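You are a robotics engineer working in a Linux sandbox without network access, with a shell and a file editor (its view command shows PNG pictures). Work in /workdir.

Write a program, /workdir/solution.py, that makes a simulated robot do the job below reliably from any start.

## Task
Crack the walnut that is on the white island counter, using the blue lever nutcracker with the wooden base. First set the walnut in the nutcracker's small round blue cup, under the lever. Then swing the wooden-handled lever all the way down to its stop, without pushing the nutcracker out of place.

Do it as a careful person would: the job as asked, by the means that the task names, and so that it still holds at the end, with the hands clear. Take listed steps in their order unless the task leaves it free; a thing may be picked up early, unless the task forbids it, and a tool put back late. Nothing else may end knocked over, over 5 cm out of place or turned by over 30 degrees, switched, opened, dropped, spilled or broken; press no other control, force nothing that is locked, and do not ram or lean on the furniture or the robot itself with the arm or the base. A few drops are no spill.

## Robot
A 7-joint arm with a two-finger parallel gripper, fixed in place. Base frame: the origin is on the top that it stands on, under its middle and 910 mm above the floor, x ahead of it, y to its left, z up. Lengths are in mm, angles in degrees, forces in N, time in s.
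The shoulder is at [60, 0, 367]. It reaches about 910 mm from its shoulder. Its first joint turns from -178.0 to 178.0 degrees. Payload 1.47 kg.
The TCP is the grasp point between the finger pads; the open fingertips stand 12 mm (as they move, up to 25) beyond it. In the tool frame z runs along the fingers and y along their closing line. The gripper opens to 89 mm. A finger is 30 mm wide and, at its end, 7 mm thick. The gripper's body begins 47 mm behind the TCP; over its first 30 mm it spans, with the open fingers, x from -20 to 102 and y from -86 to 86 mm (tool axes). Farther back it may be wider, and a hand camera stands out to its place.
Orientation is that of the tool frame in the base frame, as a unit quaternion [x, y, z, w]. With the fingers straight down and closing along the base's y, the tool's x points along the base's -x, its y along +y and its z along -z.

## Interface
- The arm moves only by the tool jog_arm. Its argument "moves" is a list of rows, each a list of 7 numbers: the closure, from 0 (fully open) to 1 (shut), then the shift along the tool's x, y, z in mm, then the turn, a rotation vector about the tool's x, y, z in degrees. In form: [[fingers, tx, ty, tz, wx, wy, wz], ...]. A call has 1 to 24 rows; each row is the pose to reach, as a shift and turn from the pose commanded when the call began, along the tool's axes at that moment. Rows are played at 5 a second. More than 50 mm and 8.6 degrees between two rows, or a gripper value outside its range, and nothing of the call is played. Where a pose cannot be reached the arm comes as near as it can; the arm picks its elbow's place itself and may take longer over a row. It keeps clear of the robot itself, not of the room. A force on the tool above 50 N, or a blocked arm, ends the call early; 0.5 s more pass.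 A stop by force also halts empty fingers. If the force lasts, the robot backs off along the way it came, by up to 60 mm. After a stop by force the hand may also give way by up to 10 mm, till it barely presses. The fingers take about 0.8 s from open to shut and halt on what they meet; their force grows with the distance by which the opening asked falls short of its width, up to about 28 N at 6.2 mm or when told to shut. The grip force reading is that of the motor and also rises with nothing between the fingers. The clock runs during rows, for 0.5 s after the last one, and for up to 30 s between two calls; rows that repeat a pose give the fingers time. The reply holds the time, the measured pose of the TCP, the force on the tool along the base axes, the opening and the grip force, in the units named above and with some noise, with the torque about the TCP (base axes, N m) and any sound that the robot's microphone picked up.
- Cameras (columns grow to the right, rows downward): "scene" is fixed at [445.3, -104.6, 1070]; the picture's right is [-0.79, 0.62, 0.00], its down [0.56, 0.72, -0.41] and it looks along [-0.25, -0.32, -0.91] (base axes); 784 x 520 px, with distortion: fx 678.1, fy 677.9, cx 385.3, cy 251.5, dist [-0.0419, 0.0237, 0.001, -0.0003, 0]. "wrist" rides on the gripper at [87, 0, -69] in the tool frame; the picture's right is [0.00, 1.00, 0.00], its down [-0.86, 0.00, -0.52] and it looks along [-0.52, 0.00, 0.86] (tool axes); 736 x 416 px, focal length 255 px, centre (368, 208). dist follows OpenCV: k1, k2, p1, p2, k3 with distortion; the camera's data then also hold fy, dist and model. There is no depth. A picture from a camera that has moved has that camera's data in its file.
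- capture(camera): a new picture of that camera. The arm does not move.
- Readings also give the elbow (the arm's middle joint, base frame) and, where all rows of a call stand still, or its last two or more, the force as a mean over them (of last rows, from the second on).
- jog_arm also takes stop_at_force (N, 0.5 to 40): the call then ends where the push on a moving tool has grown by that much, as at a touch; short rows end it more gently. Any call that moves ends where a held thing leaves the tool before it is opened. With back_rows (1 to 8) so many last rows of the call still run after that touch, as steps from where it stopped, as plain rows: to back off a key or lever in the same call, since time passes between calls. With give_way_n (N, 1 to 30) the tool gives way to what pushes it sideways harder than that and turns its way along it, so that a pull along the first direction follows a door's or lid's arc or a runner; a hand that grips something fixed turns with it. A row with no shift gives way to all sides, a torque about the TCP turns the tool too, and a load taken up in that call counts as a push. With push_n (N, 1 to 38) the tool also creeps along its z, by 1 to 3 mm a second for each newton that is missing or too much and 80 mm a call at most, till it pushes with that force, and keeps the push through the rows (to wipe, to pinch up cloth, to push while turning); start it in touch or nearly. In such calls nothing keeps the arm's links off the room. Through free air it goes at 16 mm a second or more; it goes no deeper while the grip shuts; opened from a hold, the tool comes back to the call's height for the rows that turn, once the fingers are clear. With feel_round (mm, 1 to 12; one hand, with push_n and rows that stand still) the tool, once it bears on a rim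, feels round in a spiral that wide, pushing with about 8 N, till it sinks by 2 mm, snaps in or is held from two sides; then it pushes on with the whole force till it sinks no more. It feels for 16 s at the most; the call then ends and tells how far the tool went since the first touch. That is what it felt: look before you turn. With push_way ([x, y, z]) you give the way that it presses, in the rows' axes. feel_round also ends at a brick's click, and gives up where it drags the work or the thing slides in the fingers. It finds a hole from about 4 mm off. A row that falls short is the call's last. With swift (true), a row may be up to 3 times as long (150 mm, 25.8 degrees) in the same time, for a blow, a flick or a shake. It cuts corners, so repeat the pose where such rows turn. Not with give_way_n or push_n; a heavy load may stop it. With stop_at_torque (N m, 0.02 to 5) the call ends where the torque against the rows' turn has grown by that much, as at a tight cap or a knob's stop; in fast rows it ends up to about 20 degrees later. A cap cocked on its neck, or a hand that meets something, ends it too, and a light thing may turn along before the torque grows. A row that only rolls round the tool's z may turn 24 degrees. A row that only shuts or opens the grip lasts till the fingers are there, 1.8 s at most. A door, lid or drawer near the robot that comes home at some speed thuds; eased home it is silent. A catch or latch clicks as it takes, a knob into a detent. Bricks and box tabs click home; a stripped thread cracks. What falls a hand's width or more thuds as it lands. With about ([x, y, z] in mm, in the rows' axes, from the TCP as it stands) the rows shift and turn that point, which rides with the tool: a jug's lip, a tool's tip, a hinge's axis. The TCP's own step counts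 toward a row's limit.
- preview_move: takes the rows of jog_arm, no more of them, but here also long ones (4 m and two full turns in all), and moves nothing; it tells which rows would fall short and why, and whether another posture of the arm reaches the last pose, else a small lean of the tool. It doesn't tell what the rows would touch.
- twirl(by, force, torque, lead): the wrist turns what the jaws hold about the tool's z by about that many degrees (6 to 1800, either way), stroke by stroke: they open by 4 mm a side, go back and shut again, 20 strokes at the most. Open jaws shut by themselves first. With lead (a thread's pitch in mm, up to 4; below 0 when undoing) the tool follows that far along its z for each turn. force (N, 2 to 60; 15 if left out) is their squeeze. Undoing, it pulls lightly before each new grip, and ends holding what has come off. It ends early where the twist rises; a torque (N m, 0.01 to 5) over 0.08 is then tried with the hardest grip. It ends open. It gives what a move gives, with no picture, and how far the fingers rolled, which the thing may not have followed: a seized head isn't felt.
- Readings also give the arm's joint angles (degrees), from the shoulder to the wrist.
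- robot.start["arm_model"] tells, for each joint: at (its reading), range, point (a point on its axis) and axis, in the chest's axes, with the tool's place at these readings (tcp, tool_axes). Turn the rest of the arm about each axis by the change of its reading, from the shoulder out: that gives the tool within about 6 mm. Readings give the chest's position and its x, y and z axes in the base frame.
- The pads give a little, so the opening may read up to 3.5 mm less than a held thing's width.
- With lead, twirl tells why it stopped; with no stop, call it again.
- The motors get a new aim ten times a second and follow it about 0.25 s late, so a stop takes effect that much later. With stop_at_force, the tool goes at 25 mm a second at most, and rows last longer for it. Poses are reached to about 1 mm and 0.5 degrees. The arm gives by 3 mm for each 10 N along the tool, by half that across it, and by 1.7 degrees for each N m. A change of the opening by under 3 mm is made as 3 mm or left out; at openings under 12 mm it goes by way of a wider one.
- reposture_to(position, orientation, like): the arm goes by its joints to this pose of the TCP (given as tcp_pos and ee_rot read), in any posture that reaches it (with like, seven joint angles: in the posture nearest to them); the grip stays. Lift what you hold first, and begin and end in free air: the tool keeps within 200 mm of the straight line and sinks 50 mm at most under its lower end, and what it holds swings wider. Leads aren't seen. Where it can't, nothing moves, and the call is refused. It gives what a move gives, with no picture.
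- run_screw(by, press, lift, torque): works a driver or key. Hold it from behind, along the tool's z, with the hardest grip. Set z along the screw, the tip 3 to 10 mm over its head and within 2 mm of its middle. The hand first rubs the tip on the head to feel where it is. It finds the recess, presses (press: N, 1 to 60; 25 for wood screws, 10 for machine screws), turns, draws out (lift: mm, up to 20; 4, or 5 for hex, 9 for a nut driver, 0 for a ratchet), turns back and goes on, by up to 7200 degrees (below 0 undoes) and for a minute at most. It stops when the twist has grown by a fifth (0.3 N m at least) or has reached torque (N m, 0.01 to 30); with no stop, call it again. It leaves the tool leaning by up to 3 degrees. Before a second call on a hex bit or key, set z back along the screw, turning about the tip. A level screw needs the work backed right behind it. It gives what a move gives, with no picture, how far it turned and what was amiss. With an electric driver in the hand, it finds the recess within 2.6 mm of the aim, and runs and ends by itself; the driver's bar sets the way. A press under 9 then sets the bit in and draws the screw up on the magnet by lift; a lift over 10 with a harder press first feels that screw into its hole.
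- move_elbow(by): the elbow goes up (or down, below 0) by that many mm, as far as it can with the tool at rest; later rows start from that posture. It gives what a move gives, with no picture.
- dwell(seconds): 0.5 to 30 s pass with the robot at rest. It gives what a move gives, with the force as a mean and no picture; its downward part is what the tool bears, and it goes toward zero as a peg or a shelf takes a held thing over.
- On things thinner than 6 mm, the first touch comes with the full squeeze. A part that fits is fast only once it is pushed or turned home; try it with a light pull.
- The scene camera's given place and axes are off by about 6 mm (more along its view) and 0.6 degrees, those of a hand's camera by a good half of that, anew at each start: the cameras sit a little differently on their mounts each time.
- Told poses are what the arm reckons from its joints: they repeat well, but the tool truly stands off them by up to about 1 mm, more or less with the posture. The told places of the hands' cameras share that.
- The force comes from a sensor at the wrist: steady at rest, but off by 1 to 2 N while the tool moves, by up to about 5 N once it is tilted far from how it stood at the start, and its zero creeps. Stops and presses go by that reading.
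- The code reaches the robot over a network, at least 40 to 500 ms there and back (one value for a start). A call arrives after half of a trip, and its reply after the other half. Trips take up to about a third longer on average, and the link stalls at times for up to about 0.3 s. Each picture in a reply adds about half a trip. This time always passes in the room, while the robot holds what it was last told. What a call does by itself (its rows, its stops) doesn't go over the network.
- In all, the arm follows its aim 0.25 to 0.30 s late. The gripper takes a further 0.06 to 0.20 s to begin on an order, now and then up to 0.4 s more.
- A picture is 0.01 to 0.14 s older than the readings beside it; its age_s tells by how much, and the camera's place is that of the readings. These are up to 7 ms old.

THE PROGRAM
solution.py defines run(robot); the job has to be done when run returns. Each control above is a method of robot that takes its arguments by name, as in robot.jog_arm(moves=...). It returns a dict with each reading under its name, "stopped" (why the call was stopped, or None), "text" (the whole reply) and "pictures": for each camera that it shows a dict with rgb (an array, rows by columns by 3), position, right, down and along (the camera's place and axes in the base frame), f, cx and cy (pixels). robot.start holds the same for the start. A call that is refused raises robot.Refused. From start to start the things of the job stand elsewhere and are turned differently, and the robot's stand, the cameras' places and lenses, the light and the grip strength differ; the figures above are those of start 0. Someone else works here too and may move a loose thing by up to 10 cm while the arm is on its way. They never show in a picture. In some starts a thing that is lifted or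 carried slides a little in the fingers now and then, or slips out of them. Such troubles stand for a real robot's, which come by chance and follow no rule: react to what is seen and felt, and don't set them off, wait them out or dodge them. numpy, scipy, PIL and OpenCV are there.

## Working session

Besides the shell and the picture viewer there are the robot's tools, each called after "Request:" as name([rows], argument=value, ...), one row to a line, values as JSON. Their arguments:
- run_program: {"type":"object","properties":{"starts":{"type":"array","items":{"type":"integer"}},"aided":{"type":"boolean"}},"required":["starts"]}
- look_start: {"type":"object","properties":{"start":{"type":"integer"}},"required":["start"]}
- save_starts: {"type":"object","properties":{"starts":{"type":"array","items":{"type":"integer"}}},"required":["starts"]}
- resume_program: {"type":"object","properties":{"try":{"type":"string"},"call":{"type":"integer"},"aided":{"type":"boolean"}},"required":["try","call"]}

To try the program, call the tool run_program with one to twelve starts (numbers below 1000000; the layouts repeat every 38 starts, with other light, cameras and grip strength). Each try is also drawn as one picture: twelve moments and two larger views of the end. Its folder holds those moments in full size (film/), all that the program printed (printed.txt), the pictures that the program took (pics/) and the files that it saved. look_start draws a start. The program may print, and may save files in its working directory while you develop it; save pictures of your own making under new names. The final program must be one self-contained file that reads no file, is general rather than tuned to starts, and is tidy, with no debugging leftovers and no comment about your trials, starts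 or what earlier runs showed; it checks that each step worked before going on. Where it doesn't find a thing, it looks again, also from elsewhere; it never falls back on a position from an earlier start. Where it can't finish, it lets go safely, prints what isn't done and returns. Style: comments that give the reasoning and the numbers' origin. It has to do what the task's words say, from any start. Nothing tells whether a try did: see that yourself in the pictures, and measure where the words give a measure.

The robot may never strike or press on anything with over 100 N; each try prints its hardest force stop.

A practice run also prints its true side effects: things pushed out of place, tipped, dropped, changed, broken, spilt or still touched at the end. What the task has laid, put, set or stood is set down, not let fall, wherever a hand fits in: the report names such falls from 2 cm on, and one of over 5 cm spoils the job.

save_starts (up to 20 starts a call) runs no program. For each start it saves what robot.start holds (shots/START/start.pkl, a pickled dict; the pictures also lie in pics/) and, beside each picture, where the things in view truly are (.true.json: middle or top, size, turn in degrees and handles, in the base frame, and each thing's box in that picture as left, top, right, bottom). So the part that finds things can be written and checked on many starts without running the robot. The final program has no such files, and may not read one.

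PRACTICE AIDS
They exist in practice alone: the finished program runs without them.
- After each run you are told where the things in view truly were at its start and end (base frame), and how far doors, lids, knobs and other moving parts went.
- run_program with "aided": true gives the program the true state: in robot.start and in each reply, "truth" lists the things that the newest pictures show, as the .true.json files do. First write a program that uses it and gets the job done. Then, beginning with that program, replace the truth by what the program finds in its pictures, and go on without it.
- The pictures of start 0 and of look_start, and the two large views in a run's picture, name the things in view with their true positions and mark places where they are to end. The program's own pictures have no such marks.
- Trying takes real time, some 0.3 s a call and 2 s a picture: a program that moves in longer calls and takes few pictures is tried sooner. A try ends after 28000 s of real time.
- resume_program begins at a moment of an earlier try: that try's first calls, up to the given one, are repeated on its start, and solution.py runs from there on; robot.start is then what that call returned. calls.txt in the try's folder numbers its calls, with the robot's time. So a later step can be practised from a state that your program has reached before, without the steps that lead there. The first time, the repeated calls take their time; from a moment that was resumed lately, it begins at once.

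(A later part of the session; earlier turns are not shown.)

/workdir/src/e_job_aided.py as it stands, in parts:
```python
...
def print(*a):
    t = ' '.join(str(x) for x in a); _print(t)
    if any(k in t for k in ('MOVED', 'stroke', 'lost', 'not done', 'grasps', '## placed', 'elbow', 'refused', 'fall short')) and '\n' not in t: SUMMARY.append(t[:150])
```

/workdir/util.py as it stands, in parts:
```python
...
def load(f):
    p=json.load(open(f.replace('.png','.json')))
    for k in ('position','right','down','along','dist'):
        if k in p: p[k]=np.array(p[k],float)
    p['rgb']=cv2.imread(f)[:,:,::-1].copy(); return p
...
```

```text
   elbow 141 [ 0.2 -0.6  0.9] [-44.6, -10.9, -59.9, 157.1, 38.8, 49.1, -138.7] [6.9, -11.9, 660.1] None 28.6
## placed 54.8 W [449.0, -403.0, 47.0] -64.0 0 True A [445.0, -403.0, 32.0] -135.0 lever -0.0
stroke 0 -4.818181818181818 -2.0484557233974714 [-9.9, 11.0, 37.4]
stroke 1 -6.5 -5.028978342428255 [-5.3, 7.2, 21.1]

start 8: the program ran to its end; ended at 112 s after 77 calls; force stops 0; side effects: none; picture: runs/015_start8/film.png
truly, at the start (base frame, mm): walnut middle [143.0, -298.0, 15.0], turned -54.0 degrees; nutcracker anvil top [445.0, -403.0, 32.0], turned -135.0 degrees; nutcracker lever middle [406.0, -364.0, 204.0], turned to -0.0 degrees (shut 0.0, open 55.0)
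truly, at the end (base frame, mm): nutcracker anvil top [445.0, -403.0, 32.0], turned -135.0 degrees; nutcracker lever middle [406.0, -364.0, 204.0], turned to -0.0 degrees (shut 0.0, open 55.0); nutcracker middle [398.0, -355.0, 51.0], turned -135.0 degrees; batter jug middle [518.0, -188.0, 63.0], turned -105.0 degrees; waffle iron switch middle [661.0, -371.0, 27.0], turned to -0.0 degrees (shut 0.0, open 44.0)
truly, parts that move: nutcracker lever turns from 0 (shut) to 55 (open) degrees: -0 at the start, -0 to 55 on the way, -0 at the end; waffle iron lid turns from 0 (shut) to 102 (open) degrees: -0 at the start, -0 to -0 on the way, -0 at the end; citrus press lever turns from 0 (shut) to 55 (open) degrees: -0 at the start, -0 to -0 on the way, -0 at the end; napkin drawer slides from 0 (shut) to 316 (open) mm: 0 at the start, 0 to 0 on the way, 0 at the end; cookie mold drawer slides from 0 (shut) to 316 (open) mm: 0 at the start, 0 to 0 on the way, 0 at the end; waffle iron switch turns from 0 (shut) to 44 (open) degrees: -0 at the start, -0 to -0 on the way, -0 at the end
46, -8, 32, -86] E -1 [0.4, -0.9, 1.7] 0.0  
   at [ 312.8 -272.6  127.2] [-0.7 -1.1  0. ] [-45.  -1. -90.] [-85, 8, 36, 148, -11, 27, -84] E -2 [-0.2, -0.1, 1.9] 0.0  
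   at [ 311.5 -271.6  115.3] [-1.1 -1.   0.4] [-45.   0. -90.] [-87, 10, 38, 149, -17, 23, -80] E -3 [-0.8, 0.0, 2.0] 0.0  
   at [ 311.6 -271.5  103. ] [-1.  -0.9  0.4] [-45.   0. -90.] [-85, 13, 35, 149, -21, 22, -77] E -4 [-0.2, 0.1, 2.2] 0.0  thud
   at [ 311.3 -271.6   98.5] [-1.6 -0.7  6.2] [-45.   0. -90.] [-85, 14, 34, 149, -22, 20, -76] E -1 [-6.3, 5.9, 24.4] 0.0  
stroke 1 -6.5 -5.004503400622333 [-6.3, 5.9, 24.4]
## pressed 97.5 W [66609.0, -38042.0, -100895.0] -91.0 0 True A [445.0, -403.0, 32.0] -135.0 lever 55.0
   at [ 407.  -367.9  317.1] [-2.1 -0.8  0. ] [-45. -30. -90.] [-69, 40, 37, 68, -18, 109, -79] E -12 [-0.3, -0.2, 0.0] 0.0  
## up 101.6 W [66609.0, -38042.0, -100895.0] -91.0 0 True A [445.0, -403.0, 32.0] -135.0 lever -0.0
  route [[409.0, -367.0, 317.0, -45.0, -30.0, -90.0], [272.0, -266.0, 370.0, 28.0, 0.0, 0.0], [284.0, -354.0, 247.0, -10.0, 20.0, 0.0]]
   preview every row is in reach
   at [ 372.7 -341.8  330. ] [-2.   0.1 -0.3] [-27. -22. -68.] [-77, 20, 39, 94, -16, 93, -76] E -5 [-0.3, -0.1, 0.1] 0.0  
   at [ 338.1 -317.5  342.5] [-2.2 -0.8 -1. ] [ -8. -15. -45.] [-82, 0, 38, 113, -9, 79, -78] E 0 [-0.2, -0.2, -0.1] 0.0  
   at [ 304.  -291.5  356.3] [-1.9 -0.1 -0.5] [ 10.  -8. -22.] [-85, -19, 34, 128, 4, 72, -87] E -6 [-0.1, -0.1, 0.2] 0.0  
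   at [ 269.6 -265.7  369.1] [-1.9  0.5 -0.9] [28.  0.  0.] [-82, -31, 25, 136, 13, 73, -92] E -9 [-0.1, 0.1, 0.1] 0.0  
   at [ 280.1 -341.5  263.9] [-1.8 -0.3 -0.6] [-5. 17.  0.] [-87, -14, 24, 144, 30, 44, -80] E -2 [0.1, 0.2, 0.3] 0.0  
   at [ 282.1 -354.2  246.5] [-1.5 -0.5 -0.5] [-10.  20.   0.] [-87, -10, 23, 145, 34, 37, -80] E -1 [-0.1, 0.5, 0.1] 0.0  
## after 112.2 W [66609.0, -38042.0, -100895.0] -91.0 0 True A [445.0, -403.0, 32.0] -135.0 lever -0.0



grasps [(20.0, 23.0, 80, 55), (20.0, 23.0, -80, 55), (19.9, 23.0, 75, 55), (19.9, 23.0, 85, 55), (19.9, 23.0, -75, 55), (19.9, 23.0, -85, 55)]
   elbow 62 [ 0.3 -0.4  0.1] [-51.2, -63.2, -40.8, 170.4, -24.5, 50.2, -34.6] [-119.1, 167.9, 535.0] None 22.7
   elbow 142 [-0.2 -1.   0.6] [-46.5, -10.7, -60.6, 156.9, 39.3, 48.6, -138.8] [7.2, -11.0, 659.8] None 26.5
## placed 51.8 W [448.0, -404.0, 47.0] -91.0 0 True A [445.0, -403.0, 32.0] -135.0 lever -0.0
stroke 0 -4.7 -2.0240591350236348 [-10.1, 10.1, 37.8]
stroke 1 -6.5 -5.004503400622333 [-6.3, 5.9, 24.4]

start 9: the program ran to its end; ended at 139 s after 78 calls; force stops 0; side effects: none; picture: runs/015_start9/film.png
truly, at the start (base frame, mm): walnut middle [240.0, -293.0, 15.0], turned -163.0 degrees; nutcracker anvil top [481.0, -438.0, 32.0], turned -135.0 degrees; nutcracker lever middle [442.0, -399.0, 204.0], turned to -0.0 degrees (shut 0.0, open 55.0)
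truly, at the end (base frame, mm): nutcracker anvil top [481.0, -438.0, 32.0], turned -135.0 degrees; nutcracker lever middle [442.0, -399.0, 204.0], turned to -0.0 degrees (shut 0.0, open 55.0); nutcracker middle [433.0, -391.0, 51.0], turned -135.0 degrees; batter jug middle [554.0, -224.0, 63.0], turned -105.0 degrees; napkin drawer middle [437.0, -355.0, -145.0], slid to 0.0 (shut 0.0, open 316.0); waffle iron switch middle [697.0, -406.0, 27.0], turned to -0.0 degrees (shut 0.0, open 44.0)
truly, parts that move: nutcracker lever turns from 0 (shut) to 55 (open) degrees: -0 at the start, -0 to 55 on the way, -0 at the end; citrus press lever turns from 0 (shut) to 55 (open) degrees: -0 at the start, -0 to -0 on the way, -0 at the end; cookie mold drawer slides from 0 (shut) to 316 (open) mm: 0 at the start, 0 to 0 on the way, 0 at the end; napkin drawer slides from 0 (shut) to 316 (open) mm: 0 at the start, 0 to 0 on the way, 0 at the end; waffle iron switch turns from 0 (shut) to 44 (open) degrees: -0 at the start, -0 to -0 on the way, -0 at the end; waffle iron lid turns from 0 (shut) to 102 (open) degrees: -0 at the start, -0 to -0 on the way, -0 at the end
E -6 [-0.2, 0.0, 1.7] 0.0  
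   at [ 349.3 -306.7  126.8] [-0.2 -0.2 -0.4] [-45.  -1. -90.] [-85, 18, 37, 137, -20, 32, -77] E -6 [0.1, -0.2, 1.9] 0.0  
   at [ 348.6 -305.5  114.3] [-0.   0.1 -0.6] [-45.   0. -90.] [-84, 19, 35, 138, -23, 28, -75] E -7 [0.6, -1.1, 1.9] 0.0  
   at [ 348.3 -305.4  102.2] [-0.3  0.2 -0.4] [-45.   0. -90.] [-84, 21, 34, 138, -26, 27, -72] E -8 [-0.2, -0.5, 2.0] 0.0  thud
   at [ 348.5 -305.5   98.6] [-0.4  0.4  6.3] [-45.   0. -90.] [-83, 22, 34, 138, -27, 27, -72] E -6 [-5.5, 5.1, 19.5] 0.0  
stroke 1 -6.5 -4.980029374297235 [-5.5, 5.1, 19.5]
## pressed 120.4 W [66660.0, -38051.0, -100895.0] 135.0 0 True A [481.0, -438.0, 32.0] -135.0 lever 55.0
   at [ 444.4 -403.2  315.8] [-0.7 -1.1 -1.3] [-45. -30. -90.] [-55, 60, 32, 30, -23, 124, -83] E -8 [0.7, 0.0, -0.2] 0.0  
## up 124.7 W [66660.0, -38051.0, -100895.0] 135.0 0 True A [481.0, -438.0, 32.0] -135.0 lever -0.0
  route [[445.0, -402.0, 317.0, -45.0, -30.0, -90.0], [336.0, -199.0, 370.0, 44.0, 0.0, 0.0], [320.0, -389.0, 247.0, -10.0, 20.0, 0.0]]
   preview every row is in reach
   at [ 420.  -355.9  328.3] [ 0.1 -0.7 -1. ] [-24. -23. -69.] [-70, 32, 40, 79, -22, 99, -74] E -12 [0.9, 0.2, 0.7] 0.0  
   at [ 394.2 -309.2  340.3] [-0.4 -0.8 -1.2] [ -4. -16. -48.] [-78, 10, 44, 104, -15, 83, -75] E -2 [0.4, 0.1, 0.1] 0.0  
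   at [ 369.  -263.1  352.9] [-0.4 -1.6 -0.8] [ 17.  -9. -28.] [-80, -12, 40, 121, 0, 73, -84] E -3 [0.1, -0.1, -0.1] 0.0  
   at [ 344.  -215.3  365.5] [-0.1 -0.7 -0.4] [37. -2. -7.] [-76, -28, 34, 132, 14, 72, -94] E -12 [-0.5, -0.3, 0.3] 0.0  
   at [ 328.4 -283.8  314.2] [-0.2 -0.5 -1.1] [20.  9.  0.] [-82, -19, 29, 136, 21, 59, -85] E -4 [-0.6, -0.9, -0.3] 0.0  
   at [ 319.4 -389.4  246.9] [-0.2 -0.7 -0.1] [-10.  20.   0.] [-86, -1, 25, 136, 28, 35, -72] E 0 [-0.7, -0.6, -0.4] 0.0  
## after 138.6 W [66660.0, -38051.0, -100895.0] 135.0 0 True A [481.0, -438.0, 32.0] -135.0 lever -0.0



grasps [(20.0, 23.0, 80, 55), (20.0, 23.0, -80, 55), (19.9, 23.0, 75, 55), (19.9, 23.0, 85, 55), (19.9, 23.0, -75, 55), (19.9, 23.0, -85, 55)]
   elbow 54 [ 1.   1.9 -1.1] [-49.1, -62.0, -34.3, 170.5, -19.2, 50.1, -32.8] [-118.0, 161.0, 543.1] None 29.7
   elbow 108 [ 1.4  1.6 -1.5] [-77.0, -16.5, -15.0, 160.5, 40.6, 50.5, -131.0] [39.0, 30.9, 662.0] None 34.0
## placed 66.7 W [479.0, -435.0, 47.0] 135.0 0 True A [481.0, -438.0, 32.0] -135.0 lever -0.0
stroke 0 -4.736363636363636 -1.658151879015238 [-10.9, 11.2, 38.3]
stroke 1 -6.5 -4.980029374297235 [-5.5, 5.1, 19.5]

start 11: the program ran to its end; ended at 135 s after 80 calls; force stops 0; side effects: none; picture: runs/015_start11/film.png
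truly, at the start (base frame, mm): walnut middle [228.0, -69.0, 15.0], turned -117.0 degrees; nutcracker anvil top [446.0, -403.0, 32.0], turned -135.0 degrees; nutcracker lever middle [406.0, -364.0, 204.0], turned to -0.0 degrees (shut 0.0, open 55.0); batter jug middle [518.0, -188.0, 63.0], turned -105.0 degrees; nutcracker middle [398.0, -355.0, 51.0], turned -135.0 degrees
truly, at the end (base frame, mm): nutcracker anvil top [446.0, -403.0, 32.0], turned -135.0 degrees; nutcracker lever middle [406.0, -364.0, 204.0], turned to -0.0 degrees (shut 0.0, open 55.0); nutcracker middle [398.0, -355.0, 51.0], turned -135.0 degrees; batter jug middle [518.0, -188.0, 63.0], turned -105.0 degrees; waffle iron switch middle [661.0, -371.0, 27.0], turned to -0.0 degrees (shut 0.0, open 44.0)
truly, parts that move: nutcracker lever turns from 0 (shut) to 55 (open) degrees: -0 at the start, -0 to 55 on the way, -0 at the end; waffle iron lid turns from 0 (shut) to 102 (open) degrees: -0 at the start, -0 to -0 on the way, -0 at the end; citrus press lever turns from 0 (shut) to 55 (open) degrees: -0 at the start, -0 to -0 on the way, -0 at the end; waffle iron switch turns from 0 (shut) to 44 (open) degrees: -0 at the start, -0 to -0 on the way, -0 at the end
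0 [0.0, -0.1, 1.5] 0.0  
   at [ 313.6 -270.1  115.4] [-0.   0.5  0.5] [-45.   0. -90.] [70, -17, -122, 148, -34, 27, -66] E -11 [-0.1, -0.5, 2.2] 0.0  
   at [ 313.6 -269.9  103. ] [0.  0.7 0.4] [-45.   0. -90.] [75, -19, -128, 148, -38, 25, -64] E -13 [0.6, -0.4, 1.7] 0.0  thud
   at [ 313.8 -270.6   98.4] [-0.1  0.3  6.1] [-45.   0. -90.] [76, -20, -129, 147, -40, 25, -63] E -10 [-6.0, 6.4, 25.9] 0.0  
stroke 1 -6.5 -5.028978342428255 [-6.0, 6.4, 25.9]
## pressed 118.4 W [66625.0, -38016.0, -100895.0] 114.0 0 True A [446.0, -403.0, 32.0] -135.0 lever 55.0
   at [ 409.2 -366.2  316.3] [-0.9  0.9 -0.8] [-45. -30. -90.] [103, -46, -127, 68, -27, 111, -73] E -26 [0.2, -0.3, -0.1] 0.0  
## up 122.6 W [66625.0, -38016.0, -100895.0] 114.0 0 True A [446.0, -403.0, 32.0] -135.0 lever -0.0
  route [[410.0, -367.0, 317.0, -45.0, -30.0, -90.0], [272.0, -266.0, 370.0, 29.0, 0.0, 0.0], [285.0, -354.0, 247.0, -10.0, 20.0, 0.0]]
   preview every row is in reach
   at [ 374.1 -341.4  330.1] [-1.5  0.4 -0.2] [-27. -22. -68.] [89, -27, -122, 93, -24, 96, -69] E -16 [0.1, -0.3, -0.1] 0.0  
   at [ 339.5 -315.1  342.9] [-1.5  1.4 -0.6] [ -8. -15. -45.] [70, 0, -114, 113, -9, 80, -78] E 0 [0.7, 0.0, -0.2] 0.0  
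   at [ 306.  -289.9  356.4] [-0.5  1.3 -0.4] [ 10.  -8. -22.] [76, 25, -130, 127, 13, 73, -94] E -18 [0.6, -0.4, -0.2] 0.0  
   at [ 271.1 -264.7  369.7] [-0.9  1.1 -0.3] [29.  0.  0.] [81, 36, -142, 135, 22, 76, -101] E -25 [0.4, 0.1, -0.2] 0.0  
   at [ 281.  -339.6  264.6] [-1.8  1.6  0.1] [-4. 17.  0.] [72, 18, -136, 143, 38, 47, -85] E -7 [0.3, 0.3, -0.4] 0.0  
   at [ 283.6 -353.1  246.6] [-1.   0.6 -0.4] [-10.  20.   0.] [71, 13, -134, 144, 42, 40, -84] E -4 [0.4, 0.1, -0.1] 0.0  
## after 134.3 W [66625.0, -38016.0, -100895.0] 114.0 0 True A [446.0, -403.0, 32.0] -135.0 lever -0.0



grasps [(19.1, 20.7, 115, 55), (19.0, 23.0, 120, 55), (18.9, 23.0, 125, 55), (18.5, 21.8, 115, 60), (18.4, 23.6, 120, 60), (18.2, 21.9, 125, 60)]
   elbow 115 [ 0.4 -0.3  0. ] [-49.6, -48.8, -38.0, 173.9, 6.7, 48.4, -94.5] [-89.9, 126.1, 590.8] None 29.9
   elbow 50 [ 0.4 -0.1  0.9] [100.0, -30.5, -163.1, 134.6, 13.8, 67.8, -165.4] [109.0, -185.9, 594.0] None 35.6
   elbow 56 [ 0.5 -0.   0.3] [86.6, -33.0, -167.8, 144.1, 75.4, 56.9, -165.3] [58.8, -203.0, 585.0] None 51.2
## placed 70.1 W [449.0, -404.0, 47.0] 114.0 0 True A [446.0, -403.0, 32.0] -135.0 lever -0.0
stroke 0 -3.972727272727273 -1.8776871589819166 [-9.5, 8.2, 34.8]
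stroke 1 -6.5 -5.028978342428255 [-6.0, 6.4, 25.9]

start 12: the program ran to its end; ended at 156 s after 122 calls; force stops 0; side effects: none; picture: runs/015_start12/film.png
truly, at the start (base frame, mm): walnut middle [168.0, -10.0, 15.0], turned -34.0 degrees; nutcracker anvil top [446.0, -403.0, 32.0], turned -135.0 degrees; nutcracker lever middle [406.0, -364.0, 204.0], turned to -0.0 degrees (shut 0.0, open 55.0); canister lid middle [636.0, 212.0, 202.0], turned -45.0 degrees
truly, at the end (base frame, mm): nutcracker anvil top [446.0, -403.0, 32.0], turned -135.0 degrees; nutcracker lever middle [406.0, -364.0, 204.0], turned to -0.0 degrees (shut 0.0, open 55.0); batter jug middle [518.0, -188.0, 63.0], turned -105.0 degrees; nutcracker middle [398.0, -355.0, 51.0], turned -135.0 degrees; waffle iron switch middle [661.0, -371.0, 27.0], turned to -0.0 degrees (shut 0.0, open 44.0); waffle iron lid middle [733.0, -257.0, 92.0], turned to -0.0 degrees (shut 0.0, open 102.0); small tumbler middle [233.0, 50.0, 45.0], turned -45.0 degrees; waffle iron middle [733.0, -257.0, 37.0], turned -45.0 degrees; orange half middle [343.0, 81.0, 18.0], turned -45.0 degrees
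truly, parts that move: nutcracker lever turns from 0 (shut) to 55 (open) degrees: -0 at the start, -0 to 55 on the way, -0 at the end; waffle iron lid turns from 0 (shut) to 102 (open) degrees: -0 at the start, -0 to -0 on the way, -0 at the end; citrus press lever turns from 0 (shut) to 55 (open) degrees: -0 at the start, -0 to -0 on the way, -0 at the end; napkin drawer slides from 0 (shut) to 316 (open) mm: 0 at the start, 0 to 0 on the way, 0 at the end; cookie mold drawer slides from 0 (shut) to 316 (open) mm: 0 at the start, 0 to 0 on the way, 0 at the end; waffle iron switch turns from 0 (shut) to 44 (open) degrees: -0 at the start, -0 to -0 on the way, -0 at the end
-0.5, 0.0, 0.1] 0.0  
   at [ 395.7 -240.9  247.1] [-1.   0.7  0.1] [-80.  20.   0.] [-8, -12, -23, 147, -35, 36, 76] E -1 [-0.9, -0.2, -0.2] 0.0  
## after 156.3 W [66616.0, -38022.0, -100899.0] 135.0 45 True A [446.0, -403.0, 32.0] -135.0 lever -0.0



grasps [(5.0, 6.3, 135, 55), (4.3, 6.2, 130, 60), (4.3, 6.3, 135, 60), (4.2, 6.6, 125, 65), (4.0, 6.1, 140, 60), (3.8, 6.3, 130, 65)]
   elbow 61 [-0.   0.7 -0.4] [-51.3, -60.0, -17.4, 169.3, -4.4, 52.8, -32.8] [-95.2, 168.9, 556.9] None 23.9
   elbow 48 [-0.   0.3 -0.4] [-59.1, -35.2, -12.9, 168.4, 32.1, 45.5, -103.7] [-14.9, 103.0, 635.9] None 27.3
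MOVED late [168. -10.  15.] [143. -72.  15.]
grasps [(16.2, 18.8, -160, 60), (15.3, 18.8, -170, 65), (15.2, 18.8, 200, 60), (14.9, 17.7, -165, 60), (14.8, 18.8, 190, 65), (14.7, 16.7, -160, 55)]
   preview would fall short: row 17, 18, 19, 20, 21, 22, 23 (row 17: joint 7 at its end (1 is at the shoulder); short by 9.0 mm and 131.0 deg
   preview would fall short: row 17, 18, 19, 20, 21, 22, 23 (row 17: joint 7 at its end (1 is at the shoulder); short by 11.0 mm and 128.0 de
   preview would fall short: row 17, 18, 19, 20, 21, 22, 23 (row 17: joint 7 at its end (1 is at the shoulder); short by 9.0 mm and 128.0 deg
   preview would fall short: row 17, 18, 19, 20, 21, 22, 23 (row 17: joint 7 at its end (1 is at the shoulder); short by 10.0 mm and 131.0 de
   preview would fall short: row 17, 18, 19, 20, 21, 22, 23 (row 17: joint 7 at its end (1 is at the shoulder); short by 13.0 mm and 126.0 de
   preview would fall short: row 18, 19, 20, 21, 22, 23, 24 (row 18: joint 7 at its end (1 is at the shoulder); short by 9.0 mm and 129.0 deg
   preview would fall short: row 18, 19, 20, 21, 22, 23, 24 (row 18: joint 7 at its end (1 is at the shoulder); short by 10.0 mm and 129.0 de
   preview would fall short: row 18, 19, 20, 21, 22, 23, 24 (row 18: joint 7 at its end (1 is at the shoulder); short by 9.0 mm and 131.0 deg
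## lost 46.5 W [179.0, -86.0, 43.0] -32.0 0 True A [446.0, -403.0, 32.0] -135.0 lever -0.0
grasps [(17.7, 20.0, -170, 55), (17.6, 27.8, 175, 55), (17.6, 23.6, -175, 55), (17.5, 25.4, 180, 55), (17.5, 25.4, -180, 55), (17.4, 23.6, 185, 55)]
   elbow 41 [ 0.7  0.6 -0.3] [-29.8, -31.1, 17.6, 162.9, -20.9, 53.1, 112.7] [-26.9, 68.1, 644.0] None 69.0
## placed 100.1 W [448.0, -410.0, 48.0] 135.0 45 True A [446.0, -403.0, 32.0] -135.0 lever -0.0
stroke 0 -1.6181818181818182 1.1459919983885931 [-8.2, 8.2, 34.7]
stroke 1 -6.5 -5.004503400622333 [-6.1, 5.6, 23.8]

start 13: the program ran to its end; ended at 139 s after 85 calls; force stops 0; side effects: none; picture: runs/015_start13/film.png
truly, at the start (base frame, mm): walnut middle [337.0, -171.0, 15.0], turned 178.0 degrees; nutcracker anvil top [481.0, -438.0, 32.0], turned -135.0 degrees; nutcracker lever middle [442.0, -399.0, 204.0], turned to -0.0 degrees (shut 0.0, open 55.0)
truly, at the end (base frame, mm): nutcracker anvil top [481.0, -438.0, 32.0], turned -135.0 degrees; nutcracker lever middle [442.0, -399.0, 204.0], turned to -0.0 degrees (shut 0.0, open 55.0); nutcracker middle [433.0, -391.0, 51.0], turned -135.0 degrees; batter jug middle [554.0, -224.0, 63.0], turned -105.0 degrees; napkin drawer middle [437.0, -355.0, -145.0], slid to 0.0 (shut 0.0, open 316.0); waffle iron switch middle [696.0, -407.0, 27.0], turned to -0.0 degrees (shut 0.0, open 44.0)
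truly, parts that move: nutcracker lever turns from 0 (shut) to 55 (open) degrees: -0 at the start, -0 to 55 on the way, -0 at the end; citrus press lever turns from 0 (shut) to 55 (open) degrees: -0 at the start, -0 to -0 on the way, -0 at the end; napkin drawer slides from 0 (shut) to 316 (open) mm: 0 at the start, 0 to 0 on the way, 0 at the end; cookie mold drawer slides from 0 (shut) to 316 (open) mm: 0 at the start, 0 to 0 on the way, 0 at the end; waffle iron switch turns from 0 (shut) to 44 (open) degrees: -0 at the start, -0 to -0 on the way, -0 at the end; waffle iron lid turns from 0 (shut) to 102 (open) degrees: -0 at the start, -0 to -0 on the way, -0 at the end
1.  -0.7  0.8] [-45.  -1. -90.] [-60, 14, 13, 138, -6, 30, -88] E -1 [0.7, -0.9, 1.5] 0.0  
   at [ 347.9 -306.2  116.1] [-0.7 -0.6  1.2] [-45.   0. -90.] [-60, 15, 12, 139, -7, 26, -87] E 0 [1.0, -0.6, 1.6] 0.0  
   at [ 347.7 -306.1  103.5] [-0.9 -0.5  0.9] [-45.   0. -90.] [-59, 17, 12, 139, -8, 24, -86] E 0 [0.2, 0.1, 1.8] 0.0  thud
   at [ 348.  -306.4   98.2] [-0.9 -0.5  5.9] [-45.   0. -90.] [-59, 18, 11, 139, -9, 24, -86] E 1 [-4.5, 4.5, 15.8] 0.0  
stroke 1 -6.5 -5.077930990761127 [-4.5, 4.5, 15.8]
## pressed 122.1 W [66645.0, -38078.0, -100895.0] 91.0 0 True A [481.0, -438.0, 32.0] -135.0 lever 55.0
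   at [ 444.8 -402.7  317.1] [-0.3 -0.6  0. ] [-45. -30. -90.] [-50, 58, 12, 30, -10, 122, -88] E -6 [0.1, -0.2, -0.1] 0.0  
## up 126.3 W [66645.0, -38078.0, -100895.0] 91.0 0 True A [481.0, -438.0, 32.0] -135.0 lever -0.0
  route [[445.0, -402.0, 317.0, -45.0, -30.0, -90.0], [336.0, -199.0, 370.0, 44.0, 0.0, 0.0], [320.0, -389.0, 247.0, -10.0, 20.0, 0.0]]
   preview every row is in reach
   at [ 419.3 -355.3  329.4] [-0.6 -0.1  0.1] [-24. -23. -69.] [-52, 27, 14, 80, -12, 97, -82] E -1 [0.2, -0.3, -0.3] 0.0  
   at [ 393.8 -308.8  341.2] [-0.8 -0.4 -0.3] [ -4. -16. -48.] [-52, 8, 15, 104, -11, 82, -79] E 0 [0.3, -0.1, -0.5] 0.0  
   at [ 368.7 -262.   353.3] [-0.7 -0.5 -0.4] [ 17.  -9. -28.] [-51, -9, 14, 121, -6, 73, -80] E -1 [0.2, -0.2, -0.4] 0.0  
   at [ 343.6 -215.3  365.6] [-0.5 -0.7 -0.3] [37. -2. -7.] [-51, -24, 13, 133, 3, 71, -84] E -2 [0.3, -0.2, -0.1] 0.0  
   at [ 327.9 -284.3  316. ] [-0.7 -1.   0.7] [20.  9.  0.] [-56, -16, 5, 137, 11, 58, -77] E 0 [0.1, -0.2, 0.1] 0.0  
   at [ 318.5 -390.2  247. ] [-1.1 -1.5  0. ] [-10.  20.   0.] [-59, -1, -2, 136, 27, 35, -72] E 0 [0.0, -0.1, -0.2] 0.0  
## after 138.7 W [66645.0, -38078.0, -100895.0] 91.0 0 True A [481.0, -438.0, 32.0] -135.0 lever -0.0



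grasps [(20.0, 23.0, 80, 55), (19.9, 23.0, 75, 55), (19.9, 23.0, 85, 55), (19.9, 20.8, -85, 55), (19.8, 23.0, 70, 55), (19.8, 23.0, 90, 55)]
   elbow 96 [0.7 0.4 0.4] [-58.0, -30.7, -19.8, 166.4, 31.1, 45.1, -108.9] [-12.0, 81.0, 644.1] None 29.8
MOVED late [ 337. -171.   15.] [ 410. -180.   15.]
grasps [(20.0, 23.0, 80, 55), (19.9, 23.0, 75, 55), (19.9, 23.0, 85, 55), (19.8, 23.0, 70, 55), (19.8, 23.0, 90, 55), (19.8, 20.6, -70, 55)]
## placed 69.8 W [485.0, -440.0, 47.0] 91.0 0 True A [481.0, -438.0, 32.0] -135.0 lever -0.0
stroke 0 -5.445454545454545 -2.0972500192716894 [-10.1, 11.4, 35.1]
stroke 1 -6.5 -5.077930990761127 [-4.5, 4.5, 15.8]

start 14: the program ran to its end; ended at 188 s after 141 calls; force stops 0; side effects: none; picture: runs/015_start14/film.png
truly, at the start (base frame, mm): walnut middle [86.0, -158.0, 15.0], turned 41.0 degrees; nutcracker anvil top [30.0, -600.0, 32.0], turned 180.0 degrees; nutcracker lever middle [30.0, -544.0, 204.0], turned to -0.0 degrees (shut 0.0, open 55.0); batter jug middle [233.0, -500.0, 63.0], turned -150.0 degrees; canister lid middle [600.0, -300.0, 202.0], turned -90.0 degrees; orange half middle [300.0, -185.0, 18.0], turned -90.0 degrees; small tumbler middle [200.0, -130.0, 45.0], turned -90.0 degrees
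truly, at the end (base frame, mm): nutcracker anvil top [30.0, -600.0, 32.0], turned 180.0 degrees; nutcracker lever middle [30.0, -544.0, 204.0], turned to -0.0 degrees (shut 0.0, open 55.0); nutcracker middle [30.0, -533.0, 51.0], turned 180.0 degrees; batter jug middle [233.0, -500.0, 63.0], turned -150.0 degrees; waffle iron switch middle [205.0, -730.0, 27.0], turned to -0.0 degrees (shut 0.0, open 44.0)
truly, parts that move: nutcracker lever turns from 0 (shut) to 55 (open) degrees: -0 at the start, -0 to 55 on the way, -0 at the end; citrus press lever turns from 0 (shut) to 55 (open) degrees: -0 at the start, -0 to -0 on the way, -0 at the end; waffle iron switch turns from 0 (shut) to 44 (open) degrees: -0 at the start, -0 to -0 on the way, -0 at the end; waffle iron lid turns from 0 (shut) to 102 (open) degrees: -0 at the start, -0 to -0 on the way, -0 at the end
0, 19.9, 130, 60), (18.0, 23.6, 135, 60), (17.9, 23.6, 140, 60)]
MOVED late [  86. -158.   15.] [  -6. -163.   15.]
grasps [(17.9, 23.0, -165, 55), (17.8, 19.8, -135, 60), (17.8, 23.0, -170, 55), (17.6, 20.7, 175, 55), (17.6, 23.0, -175, 55), (17.5, 22.4, 180, 55)]
## lost 49.0 W [-16.0, -255.0, 16.0] 22.0 45 True A [30.0, -600.0, 32.0] 180.0 lever -0.0
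   refused it found no way there; nothing moved
grasps [(20.0, 28.0, -80, 55), (19.9, 28.0, -75, 55), (19.9, 28.0, -85, 55), (19.8, 22.3, -70, 55), (19.8, 28.0, -90, 55), (19.6, 26.7, 95, 55)]
   elbow 104 [-0.8 -0.6  0.7] [-108.3, -45.6, 14.2, 164.7, -2.9, 47.5, 46.5] [126.8, 160.9, 608.1] None 67.5
   elbow 69 [ 0.  -0.8  0.3] [-174.6, -45.4, 126.3, 145.6, -1.7, 47.7, 135.2] [293.9, -19.7, 550.1] None 71.8
   preview would fall short: row 10, 11, 12, 13, 14 (row 10: joint 1, 2 at its end (1 is at the shoulder); short by 16.0 mm and 0.0 degrees; 
   preview would fall short: row 11, 12, 13, 14, 15 (row 11: joint 1, 2 at its end (1 is at the shoulder); short by 16.0 mm and 0.0 degrees; 
   preview would fall short: row 10, 11, 12, 13, 14 (row 10: joint 1, 2 at its end (1 is at the shoulder); short by 16.0 mm and 0.0 degrees; 
   preview would fall short: row 10, 11, 12, 13, 14 (row 10: joint 1, 2 at its end (1 is at the shoulder); short by 16.0 mm and 0.0 degrees; 
   preview would fall short: row 12, 13, 14, 15, 16 (row 12: joint 1, 2 at its end (1 is at the shoulder); short by 16.0 mm and 0.0 degrees; 
   preview would fall short: row 13, 14, 15, 16, 17 (row 13: joint 1, 2 at its end (1 is at the shoulder); short by 16.0 mm and 0.0 degrees; 
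   preview would fall short: row 11, 12, 13, 14, 15 (row 11: joint 1, 2 at its end (1 is at the shoulder); short by 16.0 mm and 0.0 degrees; 
   preview would fall short: row 10, 11, 12, 13, 14 (row 10: joint 1, 2 at its end (1 is at the shoulder); short by 16.0 mm and 0.0 degrees; 
## lost 80.1 W [21.0, -260.0, 47.0] 22.0 44 True A [30.0, -600.0, 32.0] 180.0 lever -0.0
   elbow 52 [ 0.1 -0.2  0.4] [-99.0, -37.9, 14.3, 160.4, -11.5, 53.7, 85.9] [95.0, 136.0, 630.0] None 88.1
   refused it found no way there; nothing moved
grasps [(19.9, 27.9, 85, 55), (19.9, 21.3, -85, 55), (19.8, 28.0, 90, 55), (19.8, 25.4, -90, 55), (19.6, 28.0, 95, 55), (19.6, 28.0, -95, 55)]
## placed 125.7 W [27.0, -601.0, 48.0] -64.0 45 True A [30.0, -600.0, 32.0] 180.0 lever -0.0
stroke 0 -1.9818181818181815 1.2191511340147736 [2.1, 13.8, 36.6]
stroke 1 -6.5 -5.028978342428255 [0.1, 6.9, 17.2]
```

```bash
cd /workdir; grep -v "^##" runs/015_start3/printed.txt | cut -c1-150 | head -42; echo; grep -v "^##" runs/015_start14/printed.txt | cut -c1-150 | sed -n 25,62p; python3 -c "
import pickle; s=pickle.load(open('shots/0/start.pkl','rb')); print(s['arm_model'])"
```

```text
   repost [ 202.7        -373.6         419.7         -69.09185925    0.
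    0.        ] [-65.1, -15.5, -3.5, 117.7, -0.8, 77.7, 0.7]
   at [  83.9 -369.3  370.8] [-0.4 -0.1  0.8] [-86.  15.   0.] [-76, -33, -9, 144, -7, 54, 5] E -1 [-0.3, -0.1, 0.1] 88.8  
   at [ 267.2 -377.4  400.2] [ 0.3 -0.5  0.2] [-61.  15.   0.] [-60, -21, -1, 130, -1, 56, 1] E -1 [-0.2, 0.0, -0.1] 88.8  
   at [ 428.4 -222.7  399.2] [ 0.7  0.3 -0.8] [-31.  15.   0.] [-46, -21, 13, 130, 6, 56, -4] E -2 [0.1, 0.2, 0.4] 88.8  
   at [427.5 -40.4 369.3] [-0.3 -0.2 -0.7] [-6. 15.  0.] [-30, -35, 20, 144, 15, 55, -12] E -7 [-0.1, -0.1, 0.0] 88.8  
   at [302.6 -94.1 369.4] [ 0.3  0.1 -0.6] [-21.  10.   0.] [-36, -56, 10, 154, 11, 71, -10] E -5 [0.0, -0.1, 0.2] 88.8  
   at [ 164.4 -238.8  370.2] [-0.4 -0.8  0.2] [-66.  10.   0.] [-51, -55, -11, 153, -11, 72, 11] E -4 [-0.2, -0.1, 0.3] 88.8  
   grip 52.0 52.0 [0.0, -0.1, 0.2]
grasps [(19.2, 23.0, 110, 55), (19.1, 23.0, 115, 55), (19.0, 23.0, 120, 55), (18.9, 23.0, 125, 55), (18.8, 23.0, 130, 55), (18.8, 20.8, 105, 60)]
  route [[165.0, -238.0, 370.0, -66.0, 10.0, 0.0], [95.0, -288.0, 200.0, -3.0, 35.0, 0.0], [14.0, -241.0, 87.0, 30.0, 55.0, 0.0]]
   preview every row is in reach
   at [ 122.9 -267.4  268.3] [-0.3  0.5  0.3] [-28.  25.   0.] [-51, -65, -48, 170, -29, 50, -38] E -76 [-0.1, 0.1, 0.2] 52.0  
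   elbow 76 [-0.3  0.4  0.5] [-53.3, -62.5, -44.8, 170.7, -24.8, 48.8, -41.0] [-115.0, 172.0, 536.2] None 20.7
   at [  67.5 -271.9  162.2] [-0.9  0.2 -0.1] [ 8. 42.  0.] [-30, -59, -96, 154, -31, 54, -96] E -149 [-0.3, -0.2, -0.2] 52.0  
   elbow 149 [-0.7 -0.3  0.4] [-29.3, -9.7, -84.9, 154.3, 32.0, 54.1, -145.5] [-5.1, -24.0, 657.0] None 24.2
   at [  14.  -240.6   87. ] [-0.2  0.1  0. ] [30. 55.  0.] [10, -42, -135, 135, -4, 65, -146] E -36 [-0.1, -0.2, 0.1] 52.0  
   at [  59.8 -214.5   50.3] [-0.7 -0.1  0.6] [30. 55.  0.] [13, -46, -138, 142, -6, 53, -145] E -42 [-0.5, 0.0, 0.1] 52.0  
   at [  85.7 -199.9   29.6] [-0.5  0.3  0.6] [30. 55.  0.] [16, -49, -141, 145, -7, 46, -144] E -44 [0.2, 0.2, 0.0] 52.0  
   grip 15 36.8 [-0.3, 0.0, 0.0]
   at [  52.6 -218.8   60.9] [-0.8 -0.3  0.5] [30. 55.  0.] [11, -44, -137, 142, -6, 56, -145] E -41 [0.0, 0.0, -0.2] 36.8  
  route [[53.0, -218.0, 60.0, 30.0, 55.0, 0.0], [323.0, -332.0, 74.0, -31.0, 68.0, 15.0]]
   preview every row is in reach
   at [ 199.5 -280.    68.8] [-1.2  0.1  0.9] [-3. 62.  8.] [8, -62, -126, 157, 20, 15, -131] E -119 [-0.1, 0.1, -0.3] 36.8  
   elbow 119 [-0.9 -1.   0.5] [66.4, -31.0, -166.3, 149.7, 81.2, 54.9, -170.9] [-7.0, -183.1, 592.0] None 36.7
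   at [ 322.2 -331.6   73.8] [-1.3 -0.1 -0.3] [-31.  68.  15.] [93, -34, -165, 152, 140, 66, -175] E -4 [0.1, 0.1, 0.0] 36.8  
   at [ 383.1 -367.3   73.7] [-0.4  0.3 -0.4] [-31.  68.  15.] [98, -38, -161, 141, 148, 59, -174] E -7 [-0.1, 0.0, 0.1] 36.8  
   at [ 434.4 -398.7   73.9] [-0.5 -0.2 -0.2] [-31.  68.  15.] [102, -42, -159, 130, 152, 52, -174] E -11 [-0.1, 0.2, 0.0] 36.8  
   at [ 435.2 -398.6   62.8] [-0.2 -0.4  6.5] [-31.  68.  15.] [103, -44, -160, 129, 152, 54, -174] E -5 [0.2, 0.3, 0.8] 36.8 stopped in row 8: the fo
touch 50.72446198614321
   at [ 434.  -398.4   64.1] [-1.2  0.2 -0.2] [-31.  68.  15.] [102, -44, -160, 130, 152, 54, -174] E -11 [0.0, 0.0, 0.3] 36.8  
   grip 45.8 45.5 [2.3, 1.6, 1.2]
   at [ 434.3 -398.4   72. ] [-0.9  0.2 -0.3] [-31.  68.  15.] [102, -42, -159, 130, 152, 54, -174] E -11 [-0.1, 0.2, 0.1] 46.5  
   at [ 374.2 -362.2   76.2] [-0.7  0.2  0.1] [-31.  68.  15.] [97, -37, -161, 143, 147, 60, -174] E -8 [0.0, 0.2, 0.1] 46.5  
   at [ 323.1 -331.    76.6] [-0.4  0.5  0.5] [-31.  68.  15.] [91, -34, -164, 152, 141, 66, -176] E -6 [0.0, 0.0, 0.2] 46.5  
   grip 0 0.0 [0.0, 0.1, 0.1]
  route [[323.0, -332.0, 76.0, -31.0, 68.0, 15.0], [284.0, -255.0, 370.0, 31.0, 0.0, 0.0], [410.0, -367.0, 317.0, -45.0, -30.0, -90.0]]
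   preview every row is in reach
   at [ 307.1 -300.1  193.8] [-0.7  1.   0.2] [-6. 41.  9.] [86, 8, -147, 155, 85, 36, -119] E -2 [-0.1, -0.1, -0.1] 0.0  
   at [ 291.1 -270.6  310.9] [-1.1  0.1 -0.3] [19. 14.  3.] [85, 29, -146, 143, 33, 64, -95] E -11 [0.2, 0.1, 0.0] 0.0  
   at [ 299.4 -269.1  364.2] [-0.1 -0.2  0.5] [ 22.  -4. -11.] [84, 30, -139, 131, 17, 74, -97] E -19 [-0.1, 0.0, 0.0] 0.0  
   at [ 329.5 -295.9  351.5] [-0.1 -0.2  0.5] [  4. -11. -32.] [78, 15, -126, 121, 4, 74, -87] E -7 [-0.1, 0.3, 0.1] 0.0  

   at [ -22.4 -196.    49.3] [ 0.6  0.3 -0.4] [63. 55.  0.] [-132, 38, 16, 130, -8, 68, -170] E -5 [0.2, 0.2, 0.0] 52.0  
   at [  -9.8 -170.7   29.2] [ 0.7  0.3 -0.8] [63. 55.  0.] [-136, 41, 18, 134, -12, 63, -168] E -8 [0.0, 0.0, 0.0] 52.0  
   grip 15 33.5 [0.1, 0.1, 0.0]
   at [ -25.1 -202.9   60.5] [1.6 0.7 0.1] [63. 55.  0.] [-136, 38, 20, 129, -10, 71, -169] E -6 [0.2, 0.2, -0.3] 33.5  
  route [[-27.0, -204.0, 60.0, 63.0, 55.0, 0.0], [-6.0, -463.0, 74.0, -76.0, 68.0, 15.0]]
   preview every row is in reach
   at [ -21.5 -270.7   63.6] [-0.2  0.5 -0.4] [27. 58.  4.] [-143, 42, 17, 122, 14, 71, -158] E -5 [0.1, 0.1, -0.1] 14.8 stopped in row 6: the held th
   at [ -20.9 -270.3   83.7] [0.6 0.4 0.1] [27. 58.  4.] [-144, 38, 18, 123, 14, 73, -158] E -4 [0.3, 0.3, -0.2] 14.8  
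   grip 52.0 52.0 [0.2, 0.2, -0.1]
  route [[-22.0, -271.0, 84.0, 27.0, 58.0, 4.0], [-26.0, -287.0, 370.0, -47.0, 0.0, 0.0]]
   preview every row is in reach
   at [ -24.  -277.9  206.9] [-0.4 -0.1  0.6] [-5. 33.  2.] [-145, -10, 19, 150, 35, 64, -143] E -1 [0.3, 0.2, 0.0] 52.0  
   at [ -26.7 -285.4  329. ] [-0.9 -0.5 -0.1] [-36.   8.   1.] [-150, -43, 30, 148, 30, 73, -99] E -21 [0.4, 0.1, 0.1] 52.0  
   at [ -26.6 -287.8  370.2] [-0.1 -0.5  0.2] [-47.   0.   0.] [-154, -45, 35, 140, 25, 81, -85] E -33 [0.3, 0.3, 0.0] 52.0  
   at [ -26.6 -287.7  370.2] [-0.1 -0.4  0.2] [-107.    0.    0.] [-153, -44, 35, 140, 24, 80, -24] E -31 [0.1, 0.2, 0.0] 52.0  
   refused it found no way there; nothing moved
   grip 52.0 52.0 [0.1, 0.2, 0.0]
grasps [(20.0, 28.0, -80, 55), (19.9, 28.0, -75, 55), (19.9, 28.0, -85, 55), (19.8, 22.3, -70, 55), (19.8, 28.0, -90, 55), (19.6, 26.7, 95, 55)]
  route [[-26.0, -287.0, 370.0, -107.0, 0.0, 0.0], [22.0, -288.0, 200.0, -177.0, 35.0, 0.0], [74.0, -265.0, 88.0, -187.0, 55.0, 0.0]]
   preview every row is in reach
   at [  -2.5 -288.1  285.2] [-0.4 -0.7  0.2] [-142.   18.    0.] [-148, -67, 52, 162, 44, 62, 10] E -104 [0.2, 0.1, 0.2] 52.0  
   elbow 104 [-0.8 -0.6  0.7] [-108.3, -45.6, 14.2, 164.7, -2.9, 47.5, 46.5] [126.8, 160.9, 608.1] None 67.5
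   at [  22.3 -288.3  200.8] [ 0.  -0.8  0.8] [-177.   35.    0.] [-133, -31, 61, 162, -11, 42, 109] E -34 [0.4, 0.2, 0.2] 52.0  
   at [  73.8 -265.9   87.8] [-0.2 -0.5 -0.2] [-187.   55.    0.] [-173, -48, 125, 145, 2, 48, 133] E -69 [0.1, -0.1, -0.2] 52.0  
   elbow 69 [ 0.  -0.8  0.3] [-174.6, -45.4, 126.3, 145.6, -1.7, 47.7, 135.2] [293.9, -19.7, 550.1] None 71.8
   at [  21.7 -259.3   50.7] [ 0.6 -0.   0. ] [-187.   55.    0.] [-175, -59, 130, 149, 17, 36, 122] E -105 [0.3, 0.1, -0.3] 52.0  
   at [  -7.6 -256.4   30.4] [ 0.4 -0.4 -0.2] [-187.   55.    0.] [-176, -69, 133, 149, 33, 32, 110] E -139 [0.1, 0.0, -0.2] 52.0  
   grip 15 33.5 [0.2, 0.0, 0.0]
   at [  29.3 -260.    61.3] [ 0.1  0.2 -0.1] [-187.   55.    0.] [-167, -66, 126, 148, 29, 42, 112] E -138 [0.1, 0.1, -0.2] 33.5  
  route [[29.0, -260.0, 61.0, -187.0, 55.0, 0.0], [66.0, -463.0, 74.0, -104.0, 68.0, -15.0]]
   preview would fall short: row 10, 11, 12, 13, 14 (row 10: joint 1, 2 at its end (1 is at the shoulder); short by 16.0 mm and 0.0 degrees; 
  route [[29.0, -260.0, 61.0, -187.0, 55.0, 0.0], [48.0, -340.0, 65.0, -172.0, 55.0, 0.0], [66.0, -463.0, 74.0, -104.0, 68.0, -15.0]]
   preview would fall short: row 11, 12, 13, 14, 15 (row 11: joint 1, 2 at its end (1 is at the shoulder); short by 16.0 mm and 0.0 degrees; 
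  route [[29.0, -260.0, 61.0, -187.0, 55.0, 0.0], [50.0, -290.0, 65.0, -172.0, 55.0, 0.0], [66.0, -463.0, 74.0, -104.0, 68.0, -15.0]]
   preview would fall short: row 10, 11, 12, 13, 14 (row 10: joint 1, 2 at its end (1 is at the shoulder); short by 16.0 mm and 0.0 degrees; 
  route [[29.0, -260.0, 61.0, -187.0, 55.0, 0.0], [52.0, -240.0, 65.0, -172.0, 55.0, 0.0], [66.0, -463.0, 74.0, -104.0, 68.0, -15.0]]
   preview would fall short: row 10, 11, 12, 13, 14 (row 10: joint 1, 2 at its end (1 is at the shoulder); short by 16.0 mm and 0.0 degrees; 
  route [[29.0, -260.0, 61.0, -187.0, 55.0, 0.0], [-25.0, -277.0, 65.0, -187.0, 55.0, 0.0], [66.0, -463.0, 74.0, -104.0, 68.0, -15.0]]
{'at': [-90.01, -15.79, 5.06, 108.75, 1.36, 86.93, 94.73], 'range': [[-175.0, 175.0], [-116.0, 118.0], [-175.0, 175.0], [-3.0, 181.0], [-175.0, 175.0], [-95.0, 178.0], [-175.0, 175.0]], 'point': [[60.0, 0.0, 0.0], [60.0, 0.0, 0.0], [60.0, 79.7, 282.0], [64.6, 29.4, 296.2], [95.4, -315.3, 355.5], [95.4, -315.3, 355.5], [101.7, -391.2, 258.6]], 'axis': [[0.0, 0.0, 1.0], [1.0, -0.0002, 0.0], [0.0001, 0.2721, 0.9623], [0.9961, 0.0846, -0.024], [0.0833, -0.9951, -0.0527], [0.9965, 0.0834, -0.0003], [-0.0002, -0.0008, -1.0]], 'slides': [False, False, False, False, False, False, False], 'tcp': [101.6, -391.3, 108.8], 'tool_axes': [[-1.0, -0.0009, 0.0002], [-0.0009, 1.0, -0.0008], [-0.0002, -0.0008, -1.0]]}
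```

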